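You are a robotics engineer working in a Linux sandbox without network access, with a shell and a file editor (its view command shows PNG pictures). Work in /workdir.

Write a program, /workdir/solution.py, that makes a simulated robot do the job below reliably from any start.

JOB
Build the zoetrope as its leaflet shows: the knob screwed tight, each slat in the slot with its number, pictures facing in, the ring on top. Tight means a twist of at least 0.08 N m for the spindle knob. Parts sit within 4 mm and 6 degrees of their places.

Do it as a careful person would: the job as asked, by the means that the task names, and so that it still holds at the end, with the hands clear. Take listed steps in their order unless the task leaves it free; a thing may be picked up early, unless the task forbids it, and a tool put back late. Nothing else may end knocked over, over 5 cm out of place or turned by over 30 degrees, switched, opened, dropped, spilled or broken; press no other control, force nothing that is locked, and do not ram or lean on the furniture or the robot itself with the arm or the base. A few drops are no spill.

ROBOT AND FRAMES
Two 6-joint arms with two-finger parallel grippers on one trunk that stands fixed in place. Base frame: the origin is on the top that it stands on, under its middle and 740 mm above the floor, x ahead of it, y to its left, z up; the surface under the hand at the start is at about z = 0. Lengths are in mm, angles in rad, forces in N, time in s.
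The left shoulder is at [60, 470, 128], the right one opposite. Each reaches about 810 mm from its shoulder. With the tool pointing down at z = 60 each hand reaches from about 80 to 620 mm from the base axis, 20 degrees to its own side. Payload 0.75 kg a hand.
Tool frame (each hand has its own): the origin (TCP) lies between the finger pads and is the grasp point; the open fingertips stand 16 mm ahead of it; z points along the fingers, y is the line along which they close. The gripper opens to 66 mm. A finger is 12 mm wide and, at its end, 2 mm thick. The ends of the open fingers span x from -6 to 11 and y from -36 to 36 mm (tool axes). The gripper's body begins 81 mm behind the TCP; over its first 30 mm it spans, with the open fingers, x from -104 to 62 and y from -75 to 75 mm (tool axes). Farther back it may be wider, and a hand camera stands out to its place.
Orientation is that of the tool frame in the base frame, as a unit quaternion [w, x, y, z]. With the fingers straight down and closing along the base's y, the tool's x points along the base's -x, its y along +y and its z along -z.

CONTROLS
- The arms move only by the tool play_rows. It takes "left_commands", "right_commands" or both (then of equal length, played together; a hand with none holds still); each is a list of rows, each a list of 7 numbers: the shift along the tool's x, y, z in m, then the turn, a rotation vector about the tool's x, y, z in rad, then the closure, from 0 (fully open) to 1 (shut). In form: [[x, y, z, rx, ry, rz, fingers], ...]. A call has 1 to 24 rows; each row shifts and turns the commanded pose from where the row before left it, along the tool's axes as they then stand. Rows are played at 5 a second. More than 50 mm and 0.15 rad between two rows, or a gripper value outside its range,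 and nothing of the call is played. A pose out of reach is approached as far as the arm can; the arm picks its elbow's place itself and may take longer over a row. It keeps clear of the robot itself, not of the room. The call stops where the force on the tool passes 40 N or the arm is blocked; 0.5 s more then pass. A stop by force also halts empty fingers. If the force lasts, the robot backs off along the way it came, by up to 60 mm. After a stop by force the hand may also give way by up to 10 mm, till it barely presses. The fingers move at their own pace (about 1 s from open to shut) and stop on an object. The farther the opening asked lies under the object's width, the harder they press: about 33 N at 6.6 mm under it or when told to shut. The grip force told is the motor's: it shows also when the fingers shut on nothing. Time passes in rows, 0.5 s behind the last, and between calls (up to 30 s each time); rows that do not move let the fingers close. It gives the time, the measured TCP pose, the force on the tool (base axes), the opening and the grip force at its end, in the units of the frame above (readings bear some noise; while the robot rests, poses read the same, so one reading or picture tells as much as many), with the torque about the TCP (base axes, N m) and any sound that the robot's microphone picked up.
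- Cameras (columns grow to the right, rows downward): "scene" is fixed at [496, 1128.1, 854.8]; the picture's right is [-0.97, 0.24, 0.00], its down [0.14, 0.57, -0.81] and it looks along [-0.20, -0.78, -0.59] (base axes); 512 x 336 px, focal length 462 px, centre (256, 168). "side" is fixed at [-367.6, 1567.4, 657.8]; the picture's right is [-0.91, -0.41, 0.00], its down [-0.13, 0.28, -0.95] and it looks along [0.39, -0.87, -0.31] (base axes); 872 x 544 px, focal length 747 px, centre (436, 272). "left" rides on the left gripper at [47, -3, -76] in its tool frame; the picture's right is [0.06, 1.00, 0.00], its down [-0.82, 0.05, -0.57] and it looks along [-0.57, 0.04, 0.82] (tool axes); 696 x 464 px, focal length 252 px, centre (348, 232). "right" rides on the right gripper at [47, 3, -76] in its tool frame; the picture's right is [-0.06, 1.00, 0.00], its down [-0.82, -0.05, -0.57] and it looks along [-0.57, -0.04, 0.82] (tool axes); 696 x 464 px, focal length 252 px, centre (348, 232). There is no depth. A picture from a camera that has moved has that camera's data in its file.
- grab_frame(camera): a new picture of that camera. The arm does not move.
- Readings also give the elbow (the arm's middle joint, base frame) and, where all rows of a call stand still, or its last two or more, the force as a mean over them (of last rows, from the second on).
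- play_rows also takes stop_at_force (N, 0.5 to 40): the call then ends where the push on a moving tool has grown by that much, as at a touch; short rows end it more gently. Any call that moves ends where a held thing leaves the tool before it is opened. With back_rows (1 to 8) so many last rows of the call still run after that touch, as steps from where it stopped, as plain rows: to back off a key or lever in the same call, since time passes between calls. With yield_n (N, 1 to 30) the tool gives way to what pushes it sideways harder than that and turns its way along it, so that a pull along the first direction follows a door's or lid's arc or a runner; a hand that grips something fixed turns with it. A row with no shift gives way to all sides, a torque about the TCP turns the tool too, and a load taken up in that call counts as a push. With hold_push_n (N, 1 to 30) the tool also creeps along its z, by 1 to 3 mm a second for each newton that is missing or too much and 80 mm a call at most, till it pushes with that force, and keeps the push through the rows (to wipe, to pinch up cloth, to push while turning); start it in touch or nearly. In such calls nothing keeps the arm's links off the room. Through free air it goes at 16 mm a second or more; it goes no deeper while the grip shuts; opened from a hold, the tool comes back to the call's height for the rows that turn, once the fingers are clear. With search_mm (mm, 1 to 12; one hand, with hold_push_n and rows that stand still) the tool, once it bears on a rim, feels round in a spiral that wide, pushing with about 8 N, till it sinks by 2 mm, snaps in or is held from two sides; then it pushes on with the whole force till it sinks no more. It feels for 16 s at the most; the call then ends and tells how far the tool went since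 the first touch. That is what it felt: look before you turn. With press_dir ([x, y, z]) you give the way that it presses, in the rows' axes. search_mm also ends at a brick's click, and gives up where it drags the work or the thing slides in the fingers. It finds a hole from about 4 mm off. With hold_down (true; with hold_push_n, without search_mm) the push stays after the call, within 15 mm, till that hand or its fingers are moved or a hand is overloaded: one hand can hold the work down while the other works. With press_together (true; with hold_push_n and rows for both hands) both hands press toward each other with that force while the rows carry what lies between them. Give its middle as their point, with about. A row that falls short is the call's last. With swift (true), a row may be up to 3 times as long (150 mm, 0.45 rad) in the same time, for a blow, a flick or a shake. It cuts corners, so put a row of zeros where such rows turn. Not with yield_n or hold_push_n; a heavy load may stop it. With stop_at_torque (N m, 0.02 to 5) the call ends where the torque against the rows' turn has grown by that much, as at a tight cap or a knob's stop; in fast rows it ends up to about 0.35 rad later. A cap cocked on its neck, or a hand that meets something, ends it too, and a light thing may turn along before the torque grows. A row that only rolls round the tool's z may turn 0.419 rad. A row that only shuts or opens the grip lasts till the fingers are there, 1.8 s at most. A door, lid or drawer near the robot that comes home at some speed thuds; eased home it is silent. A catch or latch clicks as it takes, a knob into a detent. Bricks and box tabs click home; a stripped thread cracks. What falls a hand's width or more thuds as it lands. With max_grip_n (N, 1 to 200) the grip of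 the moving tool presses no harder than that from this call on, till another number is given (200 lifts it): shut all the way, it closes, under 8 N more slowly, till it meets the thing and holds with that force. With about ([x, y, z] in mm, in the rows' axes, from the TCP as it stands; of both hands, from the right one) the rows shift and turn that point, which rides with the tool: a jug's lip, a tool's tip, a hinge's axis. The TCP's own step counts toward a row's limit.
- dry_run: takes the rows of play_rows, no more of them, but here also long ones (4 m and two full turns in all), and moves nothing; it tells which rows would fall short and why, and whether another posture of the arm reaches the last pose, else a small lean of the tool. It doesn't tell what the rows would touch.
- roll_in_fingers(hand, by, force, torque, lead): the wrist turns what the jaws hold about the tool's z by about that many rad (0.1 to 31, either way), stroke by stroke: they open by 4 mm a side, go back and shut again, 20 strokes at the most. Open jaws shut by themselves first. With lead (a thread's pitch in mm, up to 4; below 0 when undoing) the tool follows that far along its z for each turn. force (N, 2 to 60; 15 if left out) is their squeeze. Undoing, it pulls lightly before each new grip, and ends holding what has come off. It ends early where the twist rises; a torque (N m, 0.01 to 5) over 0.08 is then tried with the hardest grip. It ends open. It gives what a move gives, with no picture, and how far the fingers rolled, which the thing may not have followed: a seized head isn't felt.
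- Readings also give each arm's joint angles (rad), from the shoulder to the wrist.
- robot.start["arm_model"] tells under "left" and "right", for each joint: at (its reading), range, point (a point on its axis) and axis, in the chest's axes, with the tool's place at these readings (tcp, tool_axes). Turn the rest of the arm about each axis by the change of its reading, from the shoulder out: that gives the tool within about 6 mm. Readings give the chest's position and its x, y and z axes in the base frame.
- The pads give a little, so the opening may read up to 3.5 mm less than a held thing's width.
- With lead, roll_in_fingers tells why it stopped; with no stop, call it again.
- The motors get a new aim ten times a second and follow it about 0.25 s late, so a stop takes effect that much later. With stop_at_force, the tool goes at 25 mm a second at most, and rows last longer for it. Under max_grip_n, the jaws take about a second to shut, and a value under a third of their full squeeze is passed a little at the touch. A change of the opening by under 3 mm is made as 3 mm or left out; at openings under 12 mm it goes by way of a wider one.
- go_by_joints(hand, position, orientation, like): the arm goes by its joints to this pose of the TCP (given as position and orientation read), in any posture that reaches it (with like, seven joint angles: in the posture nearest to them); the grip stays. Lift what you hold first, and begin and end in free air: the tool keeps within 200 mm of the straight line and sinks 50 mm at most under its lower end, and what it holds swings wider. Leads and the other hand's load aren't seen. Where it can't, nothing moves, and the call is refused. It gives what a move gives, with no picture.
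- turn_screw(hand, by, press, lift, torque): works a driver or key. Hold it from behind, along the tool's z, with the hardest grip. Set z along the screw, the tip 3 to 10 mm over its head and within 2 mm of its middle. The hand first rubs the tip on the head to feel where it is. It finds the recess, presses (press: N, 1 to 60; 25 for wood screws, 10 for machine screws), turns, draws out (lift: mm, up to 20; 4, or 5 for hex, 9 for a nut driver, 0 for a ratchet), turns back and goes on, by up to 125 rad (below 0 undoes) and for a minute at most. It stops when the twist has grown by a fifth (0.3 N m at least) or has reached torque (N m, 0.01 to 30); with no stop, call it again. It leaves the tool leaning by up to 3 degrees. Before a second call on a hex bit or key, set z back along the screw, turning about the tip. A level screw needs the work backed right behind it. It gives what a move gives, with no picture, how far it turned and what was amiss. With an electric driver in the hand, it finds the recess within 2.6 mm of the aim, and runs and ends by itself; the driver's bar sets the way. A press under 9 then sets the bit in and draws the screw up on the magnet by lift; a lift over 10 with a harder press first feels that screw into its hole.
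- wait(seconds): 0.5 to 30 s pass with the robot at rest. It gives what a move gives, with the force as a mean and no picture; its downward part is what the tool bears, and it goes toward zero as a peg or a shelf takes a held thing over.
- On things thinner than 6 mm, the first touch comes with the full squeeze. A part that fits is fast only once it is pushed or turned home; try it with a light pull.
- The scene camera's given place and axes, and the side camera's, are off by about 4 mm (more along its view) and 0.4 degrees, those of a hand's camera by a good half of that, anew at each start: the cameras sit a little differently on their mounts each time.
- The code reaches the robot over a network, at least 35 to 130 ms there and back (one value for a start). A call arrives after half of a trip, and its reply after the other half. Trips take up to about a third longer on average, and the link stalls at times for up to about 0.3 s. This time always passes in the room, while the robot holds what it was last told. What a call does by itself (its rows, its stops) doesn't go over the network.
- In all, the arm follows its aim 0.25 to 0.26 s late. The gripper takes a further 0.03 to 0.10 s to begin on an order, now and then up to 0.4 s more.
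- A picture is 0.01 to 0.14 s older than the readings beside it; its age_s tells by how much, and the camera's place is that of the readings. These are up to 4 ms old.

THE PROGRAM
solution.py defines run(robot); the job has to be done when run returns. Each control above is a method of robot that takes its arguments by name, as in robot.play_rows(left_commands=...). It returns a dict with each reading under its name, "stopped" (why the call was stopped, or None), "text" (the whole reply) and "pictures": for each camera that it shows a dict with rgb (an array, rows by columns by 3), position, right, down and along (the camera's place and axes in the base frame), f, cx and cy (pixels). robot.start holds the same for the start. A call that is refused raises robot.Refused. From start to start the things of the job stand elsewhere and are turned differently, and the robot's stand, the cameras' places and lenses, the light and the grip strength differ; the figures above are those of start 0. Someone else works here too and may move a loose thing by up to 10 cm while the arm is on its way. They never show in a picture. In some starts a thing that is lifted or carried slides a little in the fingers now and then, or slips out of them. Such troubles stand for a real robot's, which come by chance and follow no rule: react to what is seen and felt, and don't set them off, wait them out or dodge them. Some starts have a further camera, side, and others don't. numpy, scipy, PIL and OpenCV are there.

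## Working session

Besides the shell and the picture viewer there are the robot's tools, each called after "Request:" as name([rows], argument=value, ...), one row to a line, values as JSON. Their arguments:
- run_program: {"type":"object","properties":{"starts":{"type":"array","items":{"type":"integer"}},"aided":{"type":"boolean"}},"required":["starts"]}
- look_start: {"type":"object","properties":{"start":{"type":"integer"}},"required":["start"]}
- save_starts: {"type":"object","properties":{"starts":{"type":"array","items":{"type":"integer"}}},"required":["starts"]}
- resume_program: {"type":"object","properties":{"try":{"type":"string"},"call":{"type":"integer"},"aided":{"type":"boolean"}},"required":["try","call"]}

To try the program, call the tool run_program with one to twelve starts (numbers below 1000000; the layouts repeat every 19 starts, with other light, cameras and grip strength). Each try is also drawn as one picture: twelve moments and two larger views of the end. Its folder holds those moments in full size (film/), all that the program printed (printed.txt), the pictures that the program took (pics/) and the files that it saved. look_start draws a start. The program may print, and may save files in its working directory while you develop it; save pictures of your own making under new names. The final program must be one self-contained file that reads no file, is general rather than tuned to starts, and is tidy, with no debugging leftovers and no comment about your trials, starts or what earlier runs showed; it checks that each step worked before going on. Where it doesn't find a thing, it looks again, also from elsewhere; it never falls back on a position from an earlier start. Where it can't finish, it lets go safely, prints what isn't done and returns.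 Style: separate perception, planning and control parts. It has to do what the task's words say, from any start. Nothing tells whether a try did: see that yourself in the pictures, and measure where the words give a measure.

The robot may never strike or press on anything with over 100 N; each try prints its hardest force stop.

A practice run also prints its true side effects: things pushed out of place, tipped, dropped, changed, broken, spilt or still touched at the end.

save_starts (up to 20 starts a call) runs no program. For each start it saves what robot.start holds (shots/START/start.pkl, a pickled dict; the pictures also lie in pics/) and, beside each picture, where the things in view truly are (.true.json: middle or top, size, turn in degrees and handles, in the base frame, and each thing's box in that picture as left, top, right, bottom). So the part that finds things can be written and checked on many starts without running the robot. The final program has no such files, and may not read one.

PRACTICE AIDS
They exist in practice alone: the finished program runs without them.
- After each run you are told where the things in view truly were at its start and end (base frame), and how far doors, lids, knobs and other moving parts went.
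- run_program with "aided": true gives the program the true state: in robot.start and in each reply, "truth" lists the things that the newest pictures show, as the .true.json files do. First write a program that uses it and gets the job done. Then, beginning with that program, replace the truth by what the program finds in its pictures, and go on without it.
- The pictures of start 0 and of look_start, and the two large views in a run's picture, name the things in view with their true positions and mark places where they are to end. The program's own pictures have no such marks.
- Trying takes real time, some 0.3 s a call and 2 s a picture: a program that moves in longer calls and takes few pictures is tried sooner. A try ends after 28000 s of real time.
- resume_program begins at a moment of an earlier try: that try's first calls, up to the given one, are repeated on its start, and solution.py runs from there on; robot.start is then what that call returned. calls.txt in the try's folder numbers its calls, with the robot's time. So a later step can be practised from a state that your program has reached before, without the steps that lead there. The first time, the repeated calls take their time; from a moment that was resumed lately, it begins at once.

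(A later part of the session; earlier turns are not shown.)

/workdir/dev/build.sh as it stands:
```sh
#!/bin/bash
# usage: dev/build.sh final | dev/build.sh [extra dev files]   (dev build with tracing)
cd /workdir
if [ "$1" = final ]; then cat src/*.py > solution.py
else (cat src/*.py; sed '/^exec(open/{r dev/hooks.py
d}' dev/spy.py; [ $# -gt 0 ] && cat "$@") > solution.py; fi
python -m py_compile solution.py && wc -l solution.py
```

```bash
cd /workdir && cat src/50* src/55* src/60*
```

```text
# ======================================================================================
# Planning: room to move
# ======================================================================================

FIXTURES = [drum(50, 0, 100), drum(25, 100, 500)]       # the robot's mast
ARM_BASE = [drum(108, 0, 8), drum(68, 0, 170)]
RACK = box((-10, 10), (-BOARD_HALF, BOARD_HALF), (BOARD_TOP, RACK_BAR))


def surface(hulls, spacing):
    """Points spread over the faces of convex bodies."""
    points = []
    for corners in hulls:
        for a, b, c in corners[ConvexHull(corners).simplices]:
            count = 1 + int(max(length(b - a), length(c - a), length(c - b)) / spacing)
            points += [a + ((b - a) * i + (c - a) * j) / count for i in range(count + 1) for j in range(count + 1 - i)]
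    points = np.array(points)
    return points[np.unique(np.round(points / spacing), axis=0, return_index=True)[1]]


@functools.lru_cache(None)
def surface_of(name):
    special = {"mast": FIXTURES, "arm base": ARM_BASE, "rack": [RACK], "hand": hand_hulls(FULL_GAP)}
    return surface(special.get(name) or bodies(name), 14 if name in ("leaflet", "mast", "arm base", "hand") else 5)


def hand_hulls(gap):
    """The two fingers, the gripper's body and the wrist."""
    finger = np.concatenate([box(xs, (gap / 2, gap / 2 + thickness), [z]) for xs, thickness, z in (
        ((-1, 9), 2, FINGER_TIP), ((-8, 13), 11, -4), ((-20, 20), 27, -40), ((-20, 24), 30, -80))])
    return [finger, finger * (1, -1, 1), box((-104, 62), (-75, 75), (-79, -150)), box((-45, 45), (-45, 45), (-150, -245))]


class Room:
    """Tells how near a hand, with what it holds, comes to the things round it."""

    def __init__(self, scene, cloud, hulls):
        self.scene, self.cloud, self.corners = scene, cloud.astype(np.float32), np.concatenate(hulls)
        self.planes = [np.unique(np.round(ConvexHull(hull).equations, 4), axis=0).astype(np.float32) for hull in hulls]
        self.extent = self.corners.min(0) - 60, self.corners.max(0) + 60

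    def side_gap(self, tool):
        local = (self.cloud - tool[:3, 3].astype(np.float32)) @ tool[:3, :3].astype(np.float32)
        local = local[((local > self.extent[0]) & (local < self.extent[1])).all(1)].T
        return min(float((planes[:, :3] @ local + planes[:, 3:]).max(0).min(initial=60)) for planes in self.planes)

    def floor_gap(self, tool, skirt=2.0):
        corners = carry(tool, self.corners)
        return float((corners[:, 2] - self.scene.floor(corners, skirt)).min())

    def gap(self, tool):
        return min(self.side_gap(tool), self.floor_gap(tool) - 8)


class Planner:
    """Chooses poses for the hands, and ways between them."""

    MARGIN = 22.0

    def __init__(self, scene, arms):
        self.scene, self.arms = scene, arms

    def cloud(self, but=()):
        """Points on everything that stands on the table."""
        frames = [*self.scene.things(but).items(), ("mast", pose()), *(("rack", b) for b in self.scene.boards.values())]
        frames += [("arm base", pose(arm.chain.shoulder * (1, 1, 0))) for arm in self.arms]
        return np.concatenate([carry(frame, surface_of(name)) for name, frame in frames])

    def room(self, arm, gap=None, but=(), other_hand=True):
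        clouds, hulls = [self.cloud([*but, *(each.load for each in self.arms)])], hand_hulls(arm.gap if gap is None else gap)
        for other in self.arms:
            if other is not arm and other_hand:
                clouds.append(carry(other.tool, surface_of("hand")))
                if other.load:
                    clouds.append(carry(other.tool @ other.in_hand, surface_of(other.load)))
        if arm.load:
            hulls.append(carry(arm.in_hand, np.concatenate(bodies(arm.load))))
        return Room(self.scene, np.concatenate(clouds), hulls)

    def effort(self, arm, tool):
        """How awkward a pose is for an arm; infinite where it is out of reach."""
        joints = arm.calibration.joints_for(arm.side, tool, 0.07)
        if joints is None or joints[4] < 0.25:
            return math.inf
        bend = joints[2] - arm.chain.kink
        return 4 * max(0, 1.15 - bend) ** 2 + 2 * max(0, bend - 2.4) ** 2 + 0.12 * joints[5] ** 2 + 0.3 * joints[3] ** 2

    def best_pose(self, arm, options, room, enough=10.0):
        """Of (cost, pose, stand-off) options, the cheapest with room, as (cost, pose); or (inf, None)."""
        best = math.inf, None
        for cost, tool, off in sorted(options, key=lambda option: option[0]):
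            if cost >= best[0]:
                break
            ends = [tool, shifted(tool, off)]
            cost += max(self.effort(arm, end) for end in ends)
            if cost < best[0] and room.floor_gap(tool) > 0.5:
                gap = min(room.side_gap(shifted(tool, off * share)) for share in (0, 0.3, 0.6, 1))
                cost += 6 * max(0, 1 - gap / enough) ** 2 + sum(room.floor_gap(tool, skirt) < 0 for skirt in (5, 8, 12))
                if gap > 0.15 * enough and cost < best[0]:
                    best = cost, tool
        return best

    def viewpoint(self, arm, point, distance, swing=0.0, lean=10 * DEG, row=105):
        """A pose from which the hand's camera has a point in its open upper part, or None."""
        ray = CAMERA[arm.side][:3, :3] @ unit([0, (row - 232) / 252, 1])
        facing, options = heading(point - arm.chain.shoulder) + swing, []
        for yaw, tip, far in itertools.product(np.arange(-180, 180, 20) * DEG, np.arange(-30, 50, 15) * DEG, (1, 1.3)):
            axes = tool_axes(facing + yaw, lean + tip)
            tool = pose(point - axes @ (CAMERA[arm.side][:3, 3] + far * distance * ray), axes)
            options.append((yaw ** 2 + 3 * tip ** 2 + 3 * (far - 1), tool, 0 * Z))
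        return self.best_pose(arm, options, self.room(arm), 40)[1]

    def route(self, arm, goal):
        """Joint angles through which the arm reaches the goal's with room to spare."""
        def true_tool(joints):
            return arm.calibration.true_tool(arm.side, joints, arm.chain.forward(joints))

        def apart(first, second):
            twist = twist_between(first, second)
            return length(twist[3:]) + 130 * length(twist[:3])

        def spare(tool):
            return room.gap(tool) - min(self.MARGIN, *(gap - 2 + 0.2 * apart(end, tool) for end, gap in ends))

        def is_open(first, second):
            span, share = 600 * np.abs(second - first)[:3].sum() + 250 * np.abs(second - first)[3:].sum() + 1, 0.0
            while share < 1:
                extra = spare(true_tool(first + share * (second - first)))
                if extra < 0:
                    return False
                share += (10 + extra) / span
            return True

        room = self.room(arm)
        ends = [(tool, room.gap(tool)) for tool in (arm.tool, true_tool(goal))]
        if is_open(arm.joints, goal):
            return [goal]
        nodes = [arm.joints, goal] + [via for via in self.vias(arm, goal) if spare(true_tool(via)) > 0]
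        places = np.array([arm.chain.forward(node)[:3, 3] for node in nodes]) * (1, 1, 1.6)
        costs = np.linalg.norm(places[:, None] - places, axis=2) + 30
        costs += 40 * np.linalg.norm(np.array(nodes)[:, None] - nodes, axis=2)
        checked = set()
        while True:
            before, path = dijkstra(costs, indices=0, return_predecessors=True)[1], [1]
            if before[1] < 0:
                raise Trouble(f"the {arm.side} hand has no free way")
            while path[0]:
                path.insert(0, before[path[0]])
            for leg in set(zip(path, path[1:])) - checked:
                checked.add(leg)
                if not is_open(nodes[leg[0]], nodes[leg[1]]):
                    costs[leg] = 0
                    break
            else:
                return [nodes[index] for index in path[1:]]

    def vias(self, arm, goal):
        """Joint angles of poses along the way, raised and drawn in."""
        for share in (0, 0.25, 0.5, 0.75, 1):
            tool = arm.chain.forward(arm.joints + share * (goal - arm.joints))
            out = (tool[:3, 3] - arm.chain.shoulder) * (1, 1, 0)
            for rise, radius in itertools.product((0, 35, 80, 150), (length(out), length(out) - 60, 390, 290)):
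                joints = arm.chain.solve(shifted(tool, rise * Z + unit(out) * radius - out), 0.05)
                if joints is not None and (rise or radius != length(out)):
                    yield joints


# ======================================================================================
# Planning: grips, and where to put things
# ======================================================================================

STAND_OFF = 45.0
YAWS = np.arange(-180, 180, 15) * DEG
WORK_HEADING = math.pi      # slats go into the slot that faces the robot
Grip = namedtuple("Grip", "arm hold gap")     # hold: the tool's pose in the part's frame


def grip_width(name):
    if name in TUBES:
        return 2 * TUBES[name].radius
    widths = {"foot": 2 * SPINDLE_RADIUS, "disc": 2 * HUB_RADIUS, "ring": RING_RADIUS + 1 - RING_INNER}
    return widths.get(name, SLAT_THICKNESS)


def pinch(point, axes, depth, middle=PAD_MIDDLE):
    """The tool's pose with a point between its pads, so deep behind the fingertips."""
    return pose(point, axes) @ pose((-middle, 0, depth - FINGER_TIP))


def tube_grips(name, frame):
    """(cost, pose) of the ways to take a small part by its round wall, standing or lying."""
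    radius, height = TUBES[name][:2]
    centre, lying = carry(frame, height / 2 * Z), tilt_of(frame) > 45 * DEG
    under = radius if lying else height / 2
    if lying:
        ways = itertools.product(heading(frame[:3, 2]) + np.array([0, math.pi]), np.array([55, 48, 42, -35]) * DEG)
    else:
        ways = itertools.product(YAWS, np.array([0, 20, 32, 44, 54, -20, -32]) * DEG)
    for yaw, lean in ways:
        depth = np.clip((under - 1.5 - 5 * abs(math.sin(lean))) / math.cos(lean), 3, 8)
        rise = max(0, 1.5 + 5 * abs(math.sin(lean)) + depth * math.cos(lean) - under)
        axes = tool_axes(yaw, lean) if lying else turn_onto(Z, frame[:3, 2]) @ tool_axes(yaw, lean)
        middle = 0 if name == "knob" and not lean else PAD_MIDDLE
        yield (0 if lying or not lean else 3 + 2 * lean ** 2), pinch(centre + rise * Z, axes, depth, middle)


def grips(name, frame):
    """(cost, pose) of the ways to take a part."""
    if name in TUBES:
        return list(tube_grips(name, frame))
    if name == "ring":
        wall = (RING_RADIUS + 1 + RING_INNER) / 2
        holds = [pinch(wall * toward(yaw) + 3 * Z, tool_axes(yaw + sign * math.pi / 2), 0)
                 for yaw in YAWS for sign in (1, -1)]
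    elif name in NUMBERS:
        holds = [pinch(SLAT_HEIGHT * Z, tool_axes(sign * math.pi / 2), 17) for sign in (1, -1)]
    else:
        holds = [pinch({"foot": 58, "disc": 12}[name] * Z, tool_axes(yaw), 0) for yaw in YAWS]
    return [(0, frame @ hold) for hold in holds]


def work_seat(scene, number):
    """Where a slat belongs once its slot is at the work place."""
    seat = scene.seat(number)
    return turned_about(scene.axis, (WORK_HEADING - heading(seat[:3, 0])) * Z) @ seat


def choose_grip(planner, name):
    """The hand and the hold that make a part easiest to take and to mount."""
    def onward(arm, hold):
        if name in NUMBERS:
            return planner.effort(arm, work_seat(scene, name) @ hold)
        if name == "disc":
            seat = scene.seat(name) @ pose(45 * Z, turn((WORK_HEADING + 30 * DEG) * Z))
            return min(3, planner.effort(arm, seat @ hold))
        return 0

    scene, best = planner.scene, (math.inf, None)
    frame = scene.frame(name)
    for arm, spare in itertools.product(planner.arms, (22, 12)):
        gap = grip_width(name) + spare
        options = [(cost + 6 / spare + onward(arm, inverse(frame) @ tool), tool, STAND_OFF * Z)
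                   for cost, tool in grips(name, frame)]
        cost, tool = planner.best_pose(arm, options, planner.room(arm, gap, [name], other_hand=False))
        if cost < best[0]:
            best = cost, Grip(arm, inverse(frame) @ tool, gap)
    if best[1] is None:
        raise Trouble(f"no hand can take the {title(name)}")
    return best[1]


def choose_placing(planner, arm, place, yaws=YAWS, cost_of=lambda frame: 0):
    """(cost, frame) of the part in hand standing at a place, turned as suits the arm best."""
    frames = [place @ pose(axes=turn(yaw * Z)) for yaw in yaws]
    options = [(cost_of(frame), frame @ inverse(arm.in_hand), 35 * Z) for frame in frames]
    room = Room(planner.scene, planner.cloud([arm.load, *planner.scene.mounted]), hand_hulls(arm.gap + 16))
    cost, tool = planner.best_pose(arm, options, room)
    return cost, None if tool is None else tool @ arm.in_hand


def free_spots(planner, radius, spots, but=()):
    """Those spots at which a round thing stands level and clear of the others."""
    cloud, scene = planner.cloud(but), planner.scene
    cloud = cloud[cloud[:, 2] < 150, :2]
    for spot in spots:
        heights = scene.floor(spot + rim(16) * (radius + 6))
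        if np.ptp(heights) == 0 and np.linalg.norm(cloud - spot[:2], axis=1).min() > radius + 25:
            yield spot + heights[0] * Z


def better_site(planner):
    """A free spot at which both hands reach the zoetrope clearly better than where it stands, or None."""
    def cost(spot):
        return max(length((spot - arm.chain.shoulder)[:2]) for arm in planner.arms)

    spots = sorted(box(np.arange(205, 330, 10), np.arange(-60, 90, 5), [0]), key=cost)
    spots = [spot for spot in spots if cost(spot) < cost(planner.scene.axis) - 20]
    return next((spot for spot in free_spots(planner, FOOT_RADIUS, spots, planner.scene.mounted) if spot[2] == 0), None)


def title(name):
    return f"slat {name}" if name in NUMBERS else name


def choose_turning(planner, angle):
    """The grip, on the disc's rim or on a slat in it, for turning it by this angle; and the width that it takes."""
    scene, best = planner.scene, (math.inf, None, None)
    disc, onward = scene.frame("disc"), turned_about(scene.axis, angle * Z)
    for arm, number in itertools.product(planner.arms, NUMBERS):
        seated = number in scene.mounted
        width = SLAT_THICKNESS if seated else DISC_RADIUS - RIM_INNER
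        tip = (0, 0, SLAT_HEIGHT - SLOT_DEPTH - 17) if seated else ((DISC_RADIUS + RIM_INNER) / 2 - SLOT_RADIUS, 0, -6)
        tools = [disc @ slot_frame(number) @ pinch(tip, tool_axes(sign * math.pi / 2), 0) for sign in (1, -1)]
        options = [(planner.effort(arm, onward @ tool), tool, STAND_OFF * Z) for tool in tools
                   if abs(wrapped(heading(-tool[:3, 0]) - heading(tool[:3, 3] - arm.chain.shoulder)) + angle) < 2.6]
        cost, tool = planner.best_pose(arm, options, planner.room(arm, width + 14, ["disc", number], other_hand=False))
        if cost < best[0]:
            best = cost, Grip(arm, inverse(disc) @ tool, width + 14), width
    if best[1] is None:
        raise Trouble("no hand can turn the disc")
    return best[1:]


# ======================================================================================
# Control: one arm
# ======================================================================================

class Arm:
    """Moves one hand through true poses, making up for its joints' friction and errors."""

    SLACK = np.array([3, 10, 7, 3, 3, 3]) / 1000    # a joint stops this far short of its aim,
    SAG = np.array([0, 8, 0, 0, 0, 0]) / 1000       # and gravity adds this
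    JITTER = np.array([2, 2.5, 2.5, 2, 2, 2]) / 1000
    SHOULDER, ROLL = np.eye(6)[[1, 5]]
    SUBSETS = [np.array(bits) for bits in itertools.product((False, True), repeat=6)]

    def __init__(self, robot, side, calibration):
        self.robot, self.side, self.calibration = robot, side, calibration
        self.chain = calibration.chains[side]
        self.closure, self.parked = 0.0, False
        self.load = self.in_hand = self.as_taken = None     # what it holds, and that thing's pose in the tool's frame
        self.camera_offsets, self.casts = [], []
        self.take(robot.start)
        self.aim = self.joints.copy()

    def take(self, reply):
        """Stores a reply's readings, with the joint angles refined by the tool's finer pose reading."""
        w, x, y, z = reply[self.side + "_orientation"]
        read = pose(reply[self.side + "_position"], Rotation.from_quat([x, y, z, w]).as_matrix())
        joints = np.array(reply[self.side + "_joint angles"])[Chain.USED]
        weights = np.repeat([1.0, 0.012], 3)
        slopes = np.r_[self.chain.jacobian(joints, read[:3, 3]) * weights[:, None], np.eye(6)]
        misfit = np.r_[twist_between(self.chain.forward(joints), read) * weights, np.zeros(6)]
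        self.joints = joints + np.linalg.lstsq(slopes, misfit, rcond=None)[0]
        self.read = pose(read[:3, 3], self.chain.forward(self.joints)[:3, :3])
        self.gap = reply[self.side + "_finger_gap"]
        self.moment = np.array(reply[self.side + "_moment"])
        return reply

    @property
    def tool(self):
        return self.calibration.true_tool(self.side, self.joints, self.read)

    @property
    def load_frame(self):
        return self.tool @ self.in_hand

    def joints_for(self, tool, margin=0.03):
        joints = self.calibration.joints_for(self.side, tool, margin)
        if joints is None:
            raise Trouble(f"the {self.side} hand cannot reach {np.round(tool[:3, 3])}")
        return joints

    def look(self):
        """A new picture from this hand, with the fingers masked."""
        picture = self.robot.grab_frame(camera=self.side)["pictures"][self.side]
        axes = np.array([picture["right"], picture["down"], picture["along"]]).T
        read = pose(picture["position"], Rotation.from_matrix(axes).as_matrix()) @ inverse(CAMERA[self.side])
        self.camera_offsets.append(read[:3, 3] - self.read[:3, 3])
        view = View(picture, None)
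        view.side, view.joints, view.gap = self.side, self.joints, self.gap
        view.read = shifted(read, -np.median(self.camera_offsets, axis=0))
        self.calibration.refresh(view)
        view = view.without(carry(view.tool, hull) for hull in finger_hulls(self.gap))
        self.casts += [cast for cast in [table_cast(view)] if cast is not None]
        if self.casts:
            view.rgb *= np.median(self.casts, 0)
        return view

    def play(self, aims, **options):
        """Commands these joint angles, one row each. False where the arm was stopped."""
        for first in range(0, len(aims), 24):
            poses = [self.chain.forward(aim) for aim in [self.aim, *aims[first:first + 24]]]
            steps = [inverse(before) @ after for before, after in zip(poses, poses[1:])]
            rows = [[*map(float, np.r_[step[:3, 3] / 1000, turn_of(step[:3, :3])]), self.closure] for step in steps]
            if self.take(self.robot.play_rows(**{self.side + "_commands": rows}, **options))["stopped"]:
                self.aim = self.joints.copy()
                return False
            self.aim = np.array(aims[first:first + 24][-1])
        return True

    def paced(self, corners, speed):
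        """Joint angles along a polyline, one for each row, easing in and out; speed is in mm a row."""
        fine = [corners[0]]
        for before, after in zip(corners, corners[1:]):
            count = 1 + int(np.abs(after - before).max() / 0.1)
            fine += [before + (after - before) * (i + 1) / count for i in range(count)]
        poses = [self.chain.forward(joints) for joints in fine]
        twists = [twist_between(before, after) for before, after in zip(poses, poses[1:])]
        rows = np.r_[0, np.cumsum([max(length(t[3:]) / speed, length(t[:3]) / min(0.11, speed / 150), 1e-6)
                                   for t in twists])]
        ramp = [0.4, 0.7] if rows[-1] > 3 else []
        shares = np.cumsum(ramp + [1.0] * math.ceil(rows[-1] - 2 * sum(ramp)) + ramp[::-1])
        return np.array([np.interp(shares / shares[-1] * rows[-1], rows, joint) for joint in np.array(fine).T]).T

    def follow(self, corners, speed=35.0, free=True, **options):
        """Takes the joints through these readings; a move in free air also corrects the idea of the aim."""
        path = self.paced([self.joints, *corners], speed)
        way, aims = np.clip((self.aim + self.SAG - self.joints) / self.SLACK, -1, 1), []
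        for before, after in zip([self.joints, *path], path):
            way = np.clip(way + (after - before) / 0.002, -1, 1)
            aims.append(after + way * self.SLACK - self.SAG)
        done = self.play(aims, **options)
        if done and free:
            self.aim = self.aim + 0.8 * (self.joints - path[-1])
        return done

    def glide(self, tool, speed=15.0, free=True, **options):
        """Moves the tool along a straight line."""
        start = self.tool
        twist = twist_between(start, tool)
        count = 1 + int(max(length(twist[3:]) / 15, length(twist[:3]) / 0.1))
        corners = [self.joints_for(twisted(start, twist * (i + 1) / count)) for i in range(count)]
        return self.follow(corners, speed, free, **options)

    def nudge(self, change, rows=1, free=True, **options):
        """Moves some joints a little and lets the others rest."""
        wanted = self.joints + change
        start = self.joints + np.sign(change) * self.SLACK - self.SAG
        done = self.play([start + change * (i + 1) / rows for i in range(rows)], **options)
        if done and free:
            self.aim = self.aim + 0.5 * (self.joints - wanted) * (change != 0)
        return done

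    def settle(self, tool, tolerance, point=(0, 0, 0), tries=8):
        """Corrects the pose with as few joints as will do. The tolerance is a twist at a point of the tool."""
        for attempt in range(tries + 1):
            now, wanted = self.tool @ pose(point), tool @ pose(point)
            error = twist_between(now, wanted) / tolerance
            if np.abs(error).max() < 1 or attempt == tries:
                return np.abs(error).max() < 1
            if length(wanted[:3, 3] - now[:3, 3]) > 15:
                self.glide(tool)
                continue
            slopes = self.chain.jacobian(self.joints, now[:3, 3]) / np.asarray(tolerance)[:, None]
            options = []
            for subset in self.SUBSETS[1:]:
                change = np.zeros(6)
                change[subset] = np.linalg.lstsq(np.r_[slopes[:, subset], np.eye(subset.sum()) / 0.05],
                                                 np.r_[error, np.zeros(subset.sum())], rcond=None)[0]
                jitter = ((slopes * self.JITTER)[:, subset] ** 2).sum()
                options.append((length(error - slopes @ change) ** 2 + 0.15 * jitter, change))
            self.nudge(min(options, key=lambda option: option[0])[1])

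    def set_gap(self, gap):
        """Opens or shuts the fingers and waits for them."""
        closure = float(np.clip(1 - gap / FULL_GAP, 0, 1))
        if closure != self.closure:
            self.closure = closure
            self.play([self.aim] * 2)

    def relax(self):
        """Takes back whatever the command has beyond where the tool is."""
        self.follow([self.joints])

    def above(self, tool, depth):
        """The pose from which the shoulder alone lowers the tool to this one."""
        joints = self.joints_for(tool) - self.SHOULDER * depth / length((tool[:3, 3] - self.chain.shoulder)[:2])
        return self.calibration.true_tool(self.side, joints, self.chain.forward(joints))

    def lower(self, depth, rows=3, free=False):
        """Lowers the tool by the shoulder alone, which keeps its course and presses softly."""
        return self.nudge(self.SHOULDER * depth / length((self.tool[:3, 3] - self.chain.shoulder)[:2]), rows, free)

    def roll(self, angle, step=0.4, **options):
        """Turns the last joint's aim and leaves the others."""
        rows = math.ceil(abs(angle) / step)
        return self.play([self.aim + self.ROLL * angle * (i + 1) / rows for i in range(rows)], **options)

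    def feel_round(self, width):
        """Presses lightly and feels in a spiral for a hole."""
        self.play([self.aim] * 3, hold_push_n=5, search_mm=width)
        self.aim = self.joints.copy()


class Mover:
    """Takes the hands across the table, one at a time."""

    def __init__(self, planner):
        self.planner, self.arms = planner, planner.arms

    def other(self, arm):
        return next(each for each in self.arms if each is not arm)

    def nearest(self, point):
        """The arms without a load, the one nearest to a point first."""
        return sorted((arm for arm in self.arms if not arm.load), key=lambda arm: length(point - arm.chain.shoulder))

    def travel(self, arm, tool):
        other = self.other(arm)
        if not other.load:
            self.park(other)
        arm.parked = False
        if not arm.follow(self.planner.route(arm, arm.joints_for(tool))):
            raise Trouble(f"the {arm.side} hand was stopped on its way")

    def park(self, arm):
        if not arm.parked:
            sign = np.sign(arm.chain.shoulder[1])
            goal = arm.joints_for(pose((300, 340 * sign, 260), tool_axes(-0.5 * sign)))
            arm.parked = arm.follow(self.planner.route(arm, goal))
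```

```bash
cd /workdir && cat src/70*
```

```text
# ======================================================================================
# Perception: going to look
# ======================================================================================

class Lookout:
    """Finds things with the hands' cameras and keeps the scene up to date."""

    # The right hand's places: heading from its shoulder, radius, height, lean. The left hand's mirror them.
    SURVEY = ((72, 340, 320, 10), (60, 210, 320, -5), (5, 190, 320, -5), (0, 400, 320, 10), (28, 400, 340, 22),
              (18, 290, 240, 32))
    FURTHER = ((100, 260, 300, -10), (45, 300, 260, 0), (-25, 250, 300, 0), (-12, 440, 260, 20), (12, 460, 260, 20),
               (50, 440, 300, 5))
    STUDY = ((0, 0, 250), (35, 18, 220), (-35, -8, 220))    # swing, lean, distance
    LOOSE = {"foot": spread(0.01 * DEG, (60, 60, 0.1)), "disc": spread(np.array([5, 5, 20]) * DEG, (60, 60, 4))}
    MOVED = spread((0, 0, 20 * DEG), (60, 60, 0))

    def __init__(self, calibration, scene, planner, mover):
        self.calibration, self.scene, self.planner, self.mover = calibration, scene, planner, mover
        self.dial_read = False

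    def look_at(self, arm, point, distance, **options):
        """A view of a point, or None where the hand cannot get one."""
        tool = self.planner.viewpoint(arm, point, distance, **options)
        if tool is None:
            return None
        if not arm.load:
            arm.set_gap(FULL_GAP)
        self.mover.travel(arm, tool)
        return arm.look()

    def sweep(self, arm, places):
        views = []
        for swing, radius, height, lean in places:
            yaw = -np.sign(arm.chain.shoulder[1]) * swing * DEG
            tool = pose(arm.chain.shoulder * (1, 1, 0) + radius * toward(yaw) + height * Z, tool_axes(yaw, lean * DEG))
            if self.planner.effort(arm, tool) < math.inf and self.planner.room(arm, other_hand=False).gap(tool) > 15:
                self.mover.travel(arm, tool)
                views.append(arm.look())
        return views

    def calibrate_mount(self, side, picture):
        """Finds how a camera sits on its hand, from the open fingers in its picture."""
        view = View(picture, self.calibration.mount(side))
        fit = fit_outline([view], lambda eye: finger_outline(FULL_GAP), pose(), spread(0.3 * DEG, 2.5), (10, 6, 3, 2, 1.5))
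        self.calibration.observe_fingers(side, fit)

    def survey(self):
        """Calibrates both arms and notes where everything is."""
        views = []
        for arm in self.mover.arms:
            own = self.sweep(arm, self.SURVEY)
            for name, view in itertools.product(("disc", "foot"), own):
                self.sight(view, name)
            views += own
            self.note_furniture(views)
            for name in ("disc", "foot"):
                if name in self.scene.landmarks and self.mover.nearest(self.scene.frame(name)[:3, 3])[0] is arm or name == "foot":
                    self.study(arm, name)
        self.note_furniture(views)
        for name in ("ring", *TUBES):
            self.scene.hints[name] = self.candidates(views, name)
            if name == "ring" and self.scene.hints[name]:
                self.scene.places[name] = pose(self.scene.hints[name][0])

    def note_furniture(self, views):
        for view in views:
            self.calibration.refresh(view)
        for side, sign in zip(SIDES, (1, -1)):
            board = spot_board([view for view in views if view.side == side] or views, sign)
            if board is not None:
                self.scene.boards[side] = board
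                self.scene.places.update({(side, i): board @ place for i, place in enumerate(RACK_PLACES)})
        leaflet = spot_leaflet(views)
        if leaflet is not None:
            self.scene.places["leaflet"] = leaflet

    def study(self, arm, name, looks=STUDY):
        """Looks at a landmark from several sides, till the arm's calibration foretells the last picture."""
        for _ in range(3):
            if self.scene.frame(name) is None:
                self.find(name)
            for swing, lean, distance in looks:
                before = self.scene.frame(name)
                view = self.look_at(arm, before[:3, 3] + 20 * Z, distance, swing=swing * DEG, lean=lean * DEG)
                seen = view is not None and self.sight(view, name)
            if seen and length(self.scene.frame(name)[:3, 3] - before[:3, 3]) < 3 and self.calibration.misfit < 25:
                return
            self.calibration.distrust(arm.side)
            if not seen:
                self.find(name)
        raise Trouble(f"the {arm.side} hand's pictures of the {name} do not agree")

    # ----- the foot and the disc

    def unhidden(self, view, name):
        """The view without what the hands hold, the other hand and the parts that are mounted on a landmark."""
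        hulls = [carry(arm.load_frame, body) for arm in self.mover.arms if arm.load for body in bodies(arm.load)]
        hulls += [carry(arm.tool, hull) for arm in self.mover.arms if arm.side != view.side for hull in hand_hulls(arm.gap)]
        mounted = self.scene.mounted
        if name in mounted:
            hulls += [carry(self.scene.frame(part), body) for part in mounted[mounted.index(name) + 1:] for body in bodies(part)]
        return view.without(hulls, 3)

    def marks(self, view, name):
        """A landmark's rough pose in a view, with some of its points and their pixels; or None."""
        if name == "disc":
            return spot_disc(view, SEATS[name] if name in self.scene.mounted else BOARD_TOP)
        rough, middle = spot_foot([view]), FOOT_RIM * Z[None]
        return None if rough is None else (rough, middle, view.project(carry(rough, middle)))

    def learn(self, view, name, marks):
        """Fits a landmark near where it is expected and gives the fit to the calibration."""
        expected = self.scene.landmarks[name]
        covariance, guesses = self.calibration.doubt(view, expected[:3, 3], name), [expected]
        if marks:
            rough, points, pixels = marks
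            slots = round(wrapped(heading(expected[:3, 0]) - heading(rough[:3, 0])) / (30 * DEG))
            guesses.append(fit_points(view, points @ turn(slots * 30 * DEG * Z), pixels, expected, covariance))
        if name == "disc" and covariance[2, 2] > DEG ** 2:
            guesses += [expected @ pose(axes=turn(angle * DEG * Z)) for angle in (-8, -3, 3, 8)]
        fit = best_fit([view], self.scene.shape(name), expected, covariance, guesses, (5, 3, 2, 1.5, 1.5))
        return fit.share > 0.72 and fit.count > 45 and self.calibration.observe(view, name, fit)

    def sight(self, view, name):
        """Learns from a landmark in a view, also where it has been moved. False where it doesn't show."""
        view = self.unhidden(self.calibration.refresh(view), name)
        known, marks, covariance = name in self.scene.landmarks, self.marks(view, name), self.calibration.covariance.copy()
        if not (known and self.learn(view, name, marks)):
            if not marks:
                return False
            if known:
                self.calibration.loosen(name, self.MOVED if name in self.scene.mounted else self.LOOSE[name])
            else:
                self.calibration.set_landmark(name, marks[0], self.LOOSE[name])
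            if not self.learn(view, name, marks):
                self.calibration.covariance = covariance
                if not known:
                    del self.scene.landmarks[name]
                return False
            self.dial_read &= name != "disc"
        if name == "disc":
            dial = read_dial(self.calibration.refresh(view), self.scene.landmarks[name])
            if dial is not None:
                self.scene.landmarks[name], self.dial_read = dial, True
        return True

    def confirm_base(self, arm, view=None):
        """Makes sure where the spindle is: from a view at hand, from the free hand, or by a search."""
        name = self.scene.base
        if view is not None and self.sight(view, name):
            return
        for each, distance in itertools.product(self.mover.nearest(self.scene.axis), (260, 340)):
            view = self.look_at(each, self.scene.frame(name)[:3, 3], distance, lean=30 * DEG if arm.load else 10 * DEG)
            if view is not None and self.sight(view, name):
                return
        self.find(name)

    # ----- loose parts

    def candidates(self, views, name):
        """Places at which the ring or a small part may be."""
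        if name == "ring":
            return [frame[:3, 3] for frame in [spot_ring(views)] if frame is not None]
        hulls = self.scene.hulls(but=[name])
        views = [self.calibration.refresh(view).without(hulls, 3) for view in views]
        return [place for place, _ in spot_tubes(views, TUBES[name], self.scene.floor)]

    def recognise(self, view, name):
        """Notes a part's pose where a close view shows it beyond doubt."""
        if name in self.LOOSE:
            return self.sight(view, name)
        for place in self.candidates([view], name)[:3]:
            if name == "ring":
                fit = fit_outline([view], ring_outline, pose(place), spread(4 * DEG, (6, 6, 5)), (8, 5, 3, 2, 1.5))
                score, frame = fit.share * min(1, fit.count / 100), fit.pose
            else:
                score, frame = fit_tube(view, TUBES[name], place) if length(place - view.eye) < 280 else (0, None)
            if score > 0.6:
                self.scene.places[name] = frame
                for side, board in self.scene.boards.items():
                    near = view.without(self.scene.hulls())
                    self.scene.boards[side] = fit_outline([near], board_outline, board,
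                                                          spread((1e-4, 1e-4, 0.5 * DEG), (3, 3, 0.1)), (8, 5, 3, 2)).pose
                return True
        return False

    def searches(self, name):
        """Lists of places to inspect, from ever wider searches."""
        hints = self.scene.hints.pop(name, [])
        yield hints
        for arm in self.mover.nearest(hints[0] if hints else 0 * Z):
            looks = [functools.partial(self.sweep, arm, places) for places in (self.SURVEY, self.FURTHER)]
            if hints:
                looks.insert(0, lambda: [self.look_at(arm, hints[0], 320, swing=swing) for swing in (0.6, -0.6)])
            for look in looks:
                views = [view for view in look() if view is not None]
                if name in self.LOOSE:
                    yield [self.scene.frame(name)[:3, 3] for view in views if self.sight(view, name)][-1:]
                elif views:
                    yield self.candidates(views, name)

    def find(self, name):
        """Looks for a thing till it is seen from close by."""
        if name in NUMBERS:
            return self.read_racks()
        if name in self.scene.mounted:
            self.scene.hints[name] = [frame[:3, 3] for frame in [self.scene.frame(name)] if frame is not None]
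        else:
            self.scene.forget(name)
        tried = []
        for place in itertools.chain.from_iterable(self.searches(name)):
            earlier = sum(length(place - other) < 25 for other in tried)
            if earlier < 2:
                tried.append(place)
                for arm in self.mover.nearest(place):
                    view = self.look_at(arm, place + 10 * Z, 170 if name in TUBES else 260, swing=0.8 * earlier)
                    if view is not None:
                        if self.recognise(view, name):
                            return
                        break
        raise Trouble(f"the {name} is nowhere to be seen")

    def refit(self, view, name):
        """Refines a loose part's pose from just above it. False where it isn't there."""
        if name in self.LOOSE:
            return self.sight(view, name)
        expected = self.scene.frame(name)
        lying = tilt_of(expected) > 45 * DEG
        covariance = spread(np.array([0.7, 0.7, 4 if lying else 0.7]) * DEG, (2.5, 2.5, 1))
        fit = best_fit([view], self.scene.shape(name), expected, covariance, jogged(expected, 3), (5, 3, 2, 1.5))
        if fit.share < 0.5 or fit.count < 12:
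            return False
        self.scene.places[name] = fit.pose
        return True

    def read_racks(self):
        """Finds the slats that stand in the racks and reads their numbers."""
        wanted = [number for number in NUMBERS if number not in self.scene.mounted]
        frames, scores = [], []
        for arm in self.mover.arms:
            slats, readings = {}, np.zeros((6, 12))
            for along in (-60, 60):
                board = self.scene.boards[arm.side]
                point = carry(board, (0, along, 55))
                view = self.look_at(arm, point, 230, swing=heading(board[:3, 0]) - heading(point - arm.chain.shoulder),
                                    lean=38 * DEG, row=115)
                if view is None:
                    continue
                board = best_fit([view], rack_outline, board, spread(np.array([0.3, 0.3, 1.5]) * DEG, (6, 6, 1.5)),
                                 jogged(board, 6), (6, 4, 3, 2, 1.5)).pose
                for i, place in enumerate(RACK_PLACES):
                    fit = fit_outline([view], self.scene.shape(1), board @ place, spread(1.2 * DEG, (0.7, 0.7, 0.3)))
                    readings[i] = np.maximum(readings[i], read_slat(view, fit.pose))
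                    if (i < 3) == (along < 0) or i not in slats:
                        slats[i] = fit.pose
            frames += list(slats.values())
            scores += list(readings[list(slats)][:, np.array(wanted) - 1])
        for name in [name for name in self.scene.places if name in NUMBERS or isinstance(name, tuple)]:
            del self.scene.places[name]
        for row, column in zip(*linear_sum_assignment(np.array(scores), maximize=True)):
            if scores[row][column] > max(0.7, scores[row].max() - 0.05):
                self.scene.places[wanted[column]] = frames[row]

    # ----- what a hand holds

    def check_load(self, arm):
        """Measures how a part lies in the hand, and gives the view."""
        view, name = arm.look(), arm.load
        shape = (lambda eye: slat_outline(eye, 0, 66)) if name in NUMBERS else self.scene.shape(name)
        if name in TUBES:
            shape = functools.partial(tube_outline, tube=TUBES[name]._replace(contrast=ANY_STEP))
        taken, pads = view.tool @ arm.as_taken, view.tool @ pose((PAD_MIDDLE, 0, 8))
        covariance = spread_in(pads, np.array([0.4, 1.5, 0.6]) * DEG, (1.5, 0.4, 1.0), taken[:3, 3])
        guesses = [view.tool @ arm.in_hand] + [shifted(taken, step * pads[:3, 0]) for step in (-2, 2)]
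        fit = best_fit([view], shape, taken, covariance, guesses, (5, 3, 2, 1.5))
        if fit.share > 0.5:
            arm.in_hand = inverse(view.tool) @ fit.pose
        return view

    def offset_from_seat(self, view, name):
        """The twist from a part's seat to where a view shows it, or None where it doesn't show there."""
        seat = self.scene.seat(name)
        if name in NUMBERS:
            covariance = spread(np.array([2, 2, 1]) * DEG, (1, 1, 3))
        else:
            covariance = spread(3 * DEG, (2, 2, 5)) if name == "ring" else spread(1 * DEG, (0.7, 0.7, 3))
        guesses = [shifted(seat, rise * Z) for rise in (0, 4, 8)]
        fit = best_fit([view], self.scene.shape(name), seat, covariance, guesses, (5, 3, 2, 1.5))
        return twist_between(seat, fit.pose) if fit.share > 0.4 and fit.count > 10 else None
```

```bash
cd /workdir && cat src/80* src/90*
```

```text
# ======================================================================================
# Control: handling the parts
# ======================================================================================

def tolerance(tilt, yaw, across, height):
    return np.array([tilt * DEG, tilt * DEG, yaw * DEG, across, across, height])


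class Fitter:
    """Takes parts, carries them and fits them."""

    TOUCHED = spread(np.array([0.5, 0.5, 3]) * DEG, (0.8, 0.8, 0.1))    # how far a touch may shift the disc
    STROKE = 2.55       # the wrist rolls from minus this to plus this
    TIGHT = 0.2         # N m as the wrist reads it, its own friction included

    def __init__(self, calibration, scene, planner, mover, lookout):
        self.calibration, self.scene, self.planner = calibration, scene, planner
        self.mover, self.lookout = mover, lookout

    # ----- taking and letting go

    def close_on(self, arm, tool, width):
        """Lowers the open hand to a pose and shuts it. False, with the hand open again, where it didn't get the thing."""
        gap = arm.gap
        arm.glide(shifted(tool, 12 * Z))
        arm.settle(arm.above(tool, 12), tolerance(1.2, 2, 0.9, 2.5))
        for _ in range(3):
            left = arm.tool[2, 3] - tool[2, 3]
            if left < 1.2 or not arm.lower(left, 1 + int(left / 5), free=left > 6):
                break
        if arm.tool[2, 3] - tool[2, 3] < 4:
            arm.relax()
            arm.set_gap(0)
            if max(width - 4.2, 0.9) < arm.gap < width + 2:
                return True
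        arm.set_gap(gap)
        self.rise(arm)
        return False

    def rise(self, arm, height=STAND_OFF):
        return arm.glide(shifted(arm.tool, height * Z), 10)

    def check_grip(self, arm):
        if arm.gap < max(grip_width(arm.load) - 5, 0.9):
            raise Trouble(f"the {title(arm.load)} slipped out of the hand")

    def let_go(self, arm, spare=16):
        arm.relax()
        arm.set_gap(grip_width(arm.load) + spare)
        arm.load = None

    def pick(self, name):
        """Takes a loose part and lifts it; gives the arm that holds it."""
        for _ in range(6):
            if self.scene.frame(name) is None:
                self.lookout.find(name)
            planned = self.scene.frame(name)
            if planned is None:
                raise Trouble(f"the {title(name)} is nowhere to be seen")
            arm, hold, gap = choose_grip(self.planner, name)
            arm.set_gap(gap)
            self.mover.travel(arm, shifted(planned @ hold, STAND_OFF * Z))
            if not self.lookout.refit(arm.look(), name):
                self.lookout.find(name)
                continue
            change = twist_between(planned, self.scene.frame(name))
            if length(change[3:]) > 8 or length(change[:3]) > 8 * DEG:
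                continue
            tool = self.scene.frame(name) @ hold
            if not self.close_on(arm, tool, grip_width(name)):
                self.lookout.find(name)
                continue
            off = twist_between(pose(), inverse(arm.tool) @ tool) * (0, 1, 0, 1, 0, 1)     # the pads square the rest
            arm.load, arm.in_hand = name, twisted(pose(), off) @ inverse(hold)
            arm.as_taken = arm.in_hand
            if name != "foot":
                self.scene.forget(name)
            self.rise(arm)
            self.check_grip(arm)
            return arm
        raise Trouble(f"the {title(name)} could not be taken")

    def put_down(self, arm, frame):
        """Stands the part in hand in a free place."""
        name, tool = arm.load, frame @ inverse(arm.in_hand)
        self.mover.travel(arm, shifted(tool, 40 * Z))
        arm.glide(shifted(tool, 10 * Z), 10)
        arm.settle(arm.above(tool, 8), tolerance(1, 4, 2, 2.5), arm.in_hand[:3, 3])
        self.check_grip(arm)
        arm.lower(arm.load_frame[2, 3] - frame[2, 3] + 4)
        frame = pose((*arm.load_frame[:2, 3], frame[2, 3]), frame[:3, :3])
        self.let_go(arm)
        if name in self.lookout.LOOSE:
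            self.calibration.set_landmark(name, frame, self.lookout.LOOSE[name] / 400)
        else:
            self.scene.places[name] = frame
        self.rise(arm, 55)

    def put_aside(self, arm):
        """Stands the part in hand on the nearest free spot in easy reach."""
        if arm.load in TUBES and arm.in_hand[2, 2] > 0:
            arm.in_hand = arm.in_hand @ pose(TUBES[arm.load].height * Z, turn(math.pi * X))
        middle = arm.chain.shoulder * (1, 1, 0) + 330 * toward(-np.sign(arm.chain.shoulder[1]) * 0.6)
        spots = sorted(middle + box(np.arange(-160, 161, 20), np.arange(-160, 161, 20), [0]), key=lambda p: length(p - middle))
        radius = np.linalg.norm(np.concatenate(bodies(arm.load))[:, :2], axis=1).max() + 10
        for spot in itertools.islice(free_spots(self.planner, radius, spots), 12):
            cost, frame = choose_placing(self.planner, arm, pose(spot))
            if cost < 3:
                return self.put_down(arm, frame)
        raise Trouble(f"there is no room to put the {title(arm.load)} down")

    def pick_upright(self, name):
        """Takes a part with the fingers along its axis; one that needs a slanted grip is stood up first."""
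        for _ in range(3):
            arm = self.pick(name)
            if arm.in_hand[2, 2] < -math.cos(10 * DEG):
                return arm
            self.put_aside(arm)
        raise Trouble(f"the {name} does not stay upright")

    def bring_foot_near(self):
        """Moves the foot to where both hands reach it well."""
        if better_site(self.planner) is not None:
            arm = self.pick("foot")
            site = better_site(self.planner)
            self.put_down(arm, choose_placing(self.planner, arm, pose(self.scene.axis if site is None else site))[1])
            self.lookout.study(arm, "foot", self.lookout.STUDY[:2])

    # ----- the parts on the spindle

    def lower_onto_spindle(self, arm, yaw, miss):
        """Sets the part in hand on the spindle's tip. Gives the function from its height to the tool's pose."""
        def tool_at(height):
            return pose(self.scene.axis + miss + height * Z, turn(yaw * Z)) @ inverse(arm.in_hand)

        for _ in range(4):
            before = self.scene.axis
            if length(twist_between(arm.tool, tool_at(SPINDLE_TOP + 16))[3:]) > 20:
                self.mover.travel(arm, tool_at(SPINDLE_TOP + 25))
            arm.glide(tool_at(SPINDLE_TOP + 12))
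            self.check_grip(arm)
            view = self.lookout.check_load(arm)
            self.lookout.confirm_base(arm, None if arm.load == "disc" else view)
            if length(self.scene.axis - before) < 6:
                break
        arm.settle(arm.above(tool_at(SPINDLE_TOP), 6), tolerance(0.8, 4, 0.45, 2), arm.in_hand[:3, 3], 10)
        arm.lower(arm.load_frame[2, 3] - SPINDLE_TOP + (7 if arm.load == "knob" else 10), 5)
        self.check_grip(arm)
        self.calibration.loosen(self.scene.base, self.TOUCHED if self.scene.base == "disc" else spread(0, (0.6, 0.6, 0)))
        return tool_at

    @staticmethod
    def misses():
        """The shifts of the aim for one try after another."""
        return np.r_[np.zeros((2, 3)), rim(4), rim(4) @ turn(math.pi / 4 * Z) * 1.8]

    def slip_on(self, name):
        """Puts the bearing, the disc or the spacer on the spindle."""
        arm = self.pick_upright(name)
        slot_one = (lambda frame: 0.8 * wrapped(heading(frame[:3, 0]) - 30 * DEG - WORK_HEADING) ** 2)
        _, frame = choose_placing(self.planner, arm, pose(self.scene.axis + SPINDLE_TOP * Z),
                                  cost_of=slot_one if name == "disc" else lambda frame: 0)
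        if frame is None:
            raise Trouble("the spindle is out of reach")
        for miss in self.misses():
            tool_at = self.lower_onto_spindle(arm, heading(frame[:3, 0]), miss)
            if arm.load_frame[2, 3] > SPINDLE_TOP - 4.5 and name != "disc":
                arm.feel_round(3)
            if arm.load_frame[2, 3] < SPINDLE_TOP - 4.5:
                break
            self.rise(arm, 14)
        else:
            raise Trouble(f"the {name} does not go onto the spindle")
        arm.glide(tool_at(SEATS[name] - 3), 6, free=False)
        frame = pose(self.scene.axis + SEATS[name] * Z, turn(heading(arm.load_frame[:3, 0]) * Z))
        self.let_go(arm)
        self.scene.mounted.append(name)
        if name == "disc":
            self.calibration.set_landmark(name, frame, spread(np.array([1, 1, 8]) * DEG, (1.5, 1.5, 0.3)))
        arm.glide(tool_at(SPINDLE_TOP + 25))
        if name == "disc":
            self.lookout.study(arm, name, self.lookout.STUDY[:2])
            del self.scene.landmarks["foot"]
        else:
            self.check_seat(arm, name)

    def check_seat(self, arm, name):
        """Looks whether a part that was let go sits in its place; one that doesn't show there counts as lost."""
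        view = arm.look()
        for swing in (0, 0.7, -0.7, None):
            if view is not None:
                self.scene.mounted.remove(name)
                self.lookout.sight(view.without(carry(self.scene.seat(name), body) for body in bodies(name)), self.scene.base)
                offset = self.lookout.offset_from_seat(self.calibration.refresh(view), name)
                self.scene.mounted.append(name)
                if offset is not None and length(offset[3:]) < 3.5:
                    return
            if swing is not None:
                view = self.lookout.look_at(arm, self.scene.seat(name)[:3, 3], 200, swing=swing, lean=25 * DEG)
        self.scene.mounted.remove(name)
        self.scene.hints[name] = [self.scene.axis]
        raise Trouble(f"the {title(name)} does not sit in its place")

    def screw_knob(self):
        """Starts the knob on the thread and turns it tight, stroke by stroke."""
        arm = self.pick_upright("knob")
        facing = heading(self.scene.axis - arm.chain.shoulder)
        yaw = heading((pose(axes=tool_axes(facing + self.STROKE)) @ arm.in_hand)[:3, 0])
        for miss in self.misses():
            self.lower_onto_spindle(arm, yaw, miss)
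            arm.roll(self.STROKE - arm.aim[5], 0.3)
            resting = arm.tool[2, 3]
            arm.relax()
            arm.lower(-6, 2)
            risen = arm.tool[2, 3] - resting
            self.check_grip(arm)
            if risen < 2.5:
                break
            self.rise(arm, 14)
            arm.roll(-self.STROKE - arm.aim[5])
        else:
            raise Trouble("the knob does not take the thread")
        arm.lower(4, 1)
        height = arm.tool[2, 3]
        self.let_go(arm)
        self.scene.mounted.append("knob")
        self.tighten(arm, height)

    def tighten(self, arm, height):
        lowest = SEATS["knob"] + FINGER_TIP + 2
        for _ in range(14):
            arm.set_gap(grip_width("knob") + 16)
            arm.roll(-self.STROKE - arm.aim[5])
            self.calibration.loosen("disc", self.TOUCHED)
            self.lookout.sight(arm.look(), "disc")
            axes = turn_onto(arm.tool[:3, 2], -Z) @ arm.tool[:3, :3]
            arm.settle(pose(self.scene.axis + max(height, lowest) * Z, axes), tolerance(0.8, 6, 0.7, 1.5))
            arm.set_gap(0)
            if arm.gap < grip_width("knob") - 5:
                raise Trouble("the knob is not on the spindle")
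            arm.lower(3, 1)
            start = arm.joints[5]
            ran = arm.roll(self.STROKE - arm.aim[5], 0.22, stop_at_torque=0.12)
            height -= (arm.joints[5] - start) / (2 * math.pi) * 1.25
            if not ran or abs(arm.moment[2]) > 0.12:
                for _ in range(12):
                    arm.roll(0.04)
                    if abs(arm.moment[2]) > self.TIGHT:
                        arm.set_gap(grip_width("knob") + 16)
                        arm.relax()
                        self.rise(arm)
                        self.calibration.loosen("disc", spread(np.array([0.5, 0.5, 20]) * DEG, (1.5, 1.5, 0.1)))
                        return self.check_seat(arm, "knob")
        raise Trouble("the knob does not get tight")

    # ----- the slats

    def swing_round(self, arm, angle):
        """Carries the hand round the spindle, and with it the disc that it has hold of."""
        count = 1 + int(abs(angle) / (5 * DEG))
        turns = [turned_about(self.scene.axis, angle * (i + 1) / count * Z) for i in range(count)]
        start = arm.tool
        arm.follow([arm.joints_for(each @ start) for each in turns], 12, free=False)
        angle = wrapped(heading(arm.tool[:3, 3] - self.scene.axis) - heading(start[:3, 3] - self.scene.axis))
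        self.scene.landmarks["disc"] = turned_about(self.scene.axis, angle * Z) @ self.scene.landmarks["disc"]
        self.calibration.loosen("disc", self.TOUCHED)

    def bring_slot_round(self, number):
        """Turns the disc, by its rim or by a slat, till a slot is near the work place."""
        for _ in range(6):
            angle = wrapped(WORK_HEADING - heading(self.scene.seat(number)[:3, 0]))
            if abs(angle) < 20 * DEG and self.lookout.dial_read:
                return
            if abs(angle) >= 20 * DEG:
                angle = float(np.clip(angle, -1.7, 1.7))
                (arm, hold, gap), width = choose_turning(self.planner, angle)
                arm.set_gap(gap)
                self.mover.travel(arm, shifted(self.scene.frame("disc") @ hold, STAND_OFF * Z))
                before = self.scene.frame("disc")
                seen = self.lookout.sight(arm.look(), "disc")
                if seen and length(twist_between(before, self.scene.frame("disc")) * (0, 0, 60, 1, 1, 1)) < 8 \
                        and self.close_on(arm, self.scene.frame("disc") @ hold, width):
                    self.swing_round(arm, angle)
                    arm.relax()
                    arm.set_gap(gap)
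                    self.rise(arm)
            self.lookout.confirm_base(self.mover.nearest(self.scene.axis)[0])
        raise Trouble(f"slot {number} does not come round")

    def insert_slat(self, number):
        self.bring_slot_round(number)
        arm = self.pick(number)

        def mouth():
            frame = self.scene.frame("disc") @ slot_frame(number)
            return pose(frame[:3, 3], turn(heading(frame[:3, 0]) * Z))

        def tool_at(height, out=0.0, along=0.0):
            return mouth() @ pose((out, along, height)) @ inverse(arm.in_hand)

        def depth():
            return mouth()[2, 3] - arm.load_frame[2, 3]

        for out, along, _ in self.misses() * (1, 1.6, 0):
            for _ in range(4):
                before = mouth()
                if length(twist_between(arm.tool, tool_at(10))[3:]) > 20:
                    self.mover.travel(arm, tool_at(14, 35))
                arm.glide(tool_at(10, 15))
                self.check_grip(arm)
                self.lookout.confirm_base(arm, self.lookout.check_load(arm))
                if length(mouth()[:3, 3] - before[:3, 3]) < 6:
                    break
            arm.glide(tool_at(7, out, along), 10)
            arm.settle(arm.above(tool_at(0, out, along), 5), tolerance(1, 1.2, 0.6, 2.2), arm.in_hand[:3, 3])
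            arm.lower(9 - depth(), 4)
            self.calibration.loosen("disc", self.TOUCHED)
            self.check_grip(arm)
            if depth() > 3:
                arm.lower(SLOT_DEPTH + 6 - depth())
                if depth() > SLOT_DEPTH - 3:
                    break
            self.rise(arm, depth() + 10)
        else:
            raise Trouble(f"slat {number} does not go into its slot")
        if number + 1 in NUMBERS:
            arm.relax()
            self.swing_round(arm, wrapped(WORK_HEADING - heading(self.scene.seat(number + 1)[:3, 0])))
            arm.lower(4, 1)
        self.let_go(arm, 14)
        self.scene.mounted.append(number)
        self.rise(arm)
        self.check_seat(arm, number)

    # ----- the ring

    def lay_ring(self):
        arm = self.pick("ring")
        tops = SEATS["disc"] + RIM_TOP - SLOT_DEPTH + SLAT_HEIGHT
        _, frame = choose_placing(self.planner, arm, self.scene.seat("ring"))
        if frame is None:
            raise Trouble("the drum is out of reach")

        def tool_at(height, miss=0):
            return pose(self.scene.axis + miss + height * Z, frame[:3, :3]) @ inverse(arm.in_hand)

        for miss in self.misses() * 2:
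            for _ in range(4):
                before = self.scene.axis
                if length(twist_between(arm.tool, tool_at(tops + 15))[3:]) > 20:
                    self.mover.travel(arm, tool_at(tops + 28))
                self.check_grip(arm)
                self.lookout.check_load(arm)
                self.lookout.confirm_base(arm)
                if length(self.scene.axis - before) < 6:
                    break
            arm.glide(tool_at(tops + 8, miss), 10)
            arm.settle(arm.above(tool_at(tops - 4, miss), 10), tolerance(0.7, 4, 0.8, 2.5), arm.in_hand[:3, 3])
            arm.lower(arm.load_frame[2, 3] - SEATS["ring"] + 5, 6)
            self.calibration.loosen("disc", self.TOUCHED)
            if arm.load_frame[2, 3] < SEATS["ring"] + 4:
                break
            self.rise(arm, 20)
        else:
            raise Trouble("the ring does not go over the slats")
        self.let_go(arm, 14)
        self.scene.mounted.append("ring")
        self.rise(arm)
        self.check_seat(arm, "ring")


# ======================================================================================
# The job
# ======================================================================================

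class Job:
    """The leaflet's steps in their order, each tried again after a mishap."""

    ORDER = ("bearing", "disc", "spacer", "knob", *NUMBERS, "ring")
    TRIES = 4

    def __init__(self, robot):
        start = robot.start
        chest = pose(start["chest position"], np.array(start["chest axes"]).T)
        self.robot = robot
        self.calibration = Calibration({side: Chain(start["arm_model"][side], chest) for side in SIDES})
        self.arms = [Arm(robot, side, self.calibration) for side in SIDES]
        self.scene = Scene(self.calibration)
        self.planner = Planner(self.scene, self.arms)
        self.mover = Mover(self.planner)
        self.lookout = Lookout(self.calibration, self.scene, self.planner, self.mover)
        self.fitter = Fitter(self.calibration, self.scene, self.planner, self.mover, self.lookout)

    def prepare(self):
        for side in SIDES:
            self.lookout.calibrate_mount(side, self.robot.start["pictures"][side])
        self.lookout.survey()
        self.lookout.read_racks()

    def mount(self, name):
        if name in ("bearing", "disc"):
            self.fitter.bring_foot_near()
        if name in NUMBERS:
            self.fitter.insert_slat(name)
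        elif name == "knob":
            self.lookout.study(self.mover.nearest((self.scene.hints.get(name) or [self.scene.axis])[0])[0], "disc")
            self.fitter.screw_knob()
        elif name == "ring":
            self.fitter.lay_ring()
        else:
            self.fitter.slip_on(name)

    def build(self):
        self.prepare()
        for name in self.ORDER:
            if name not in self.scene.mounted:
                self.mount(name)


def run(robot):
    Job(robot).build()
```

```bash
cd /workdir && dev/build.sh
```

```text
2324 solution.py
```

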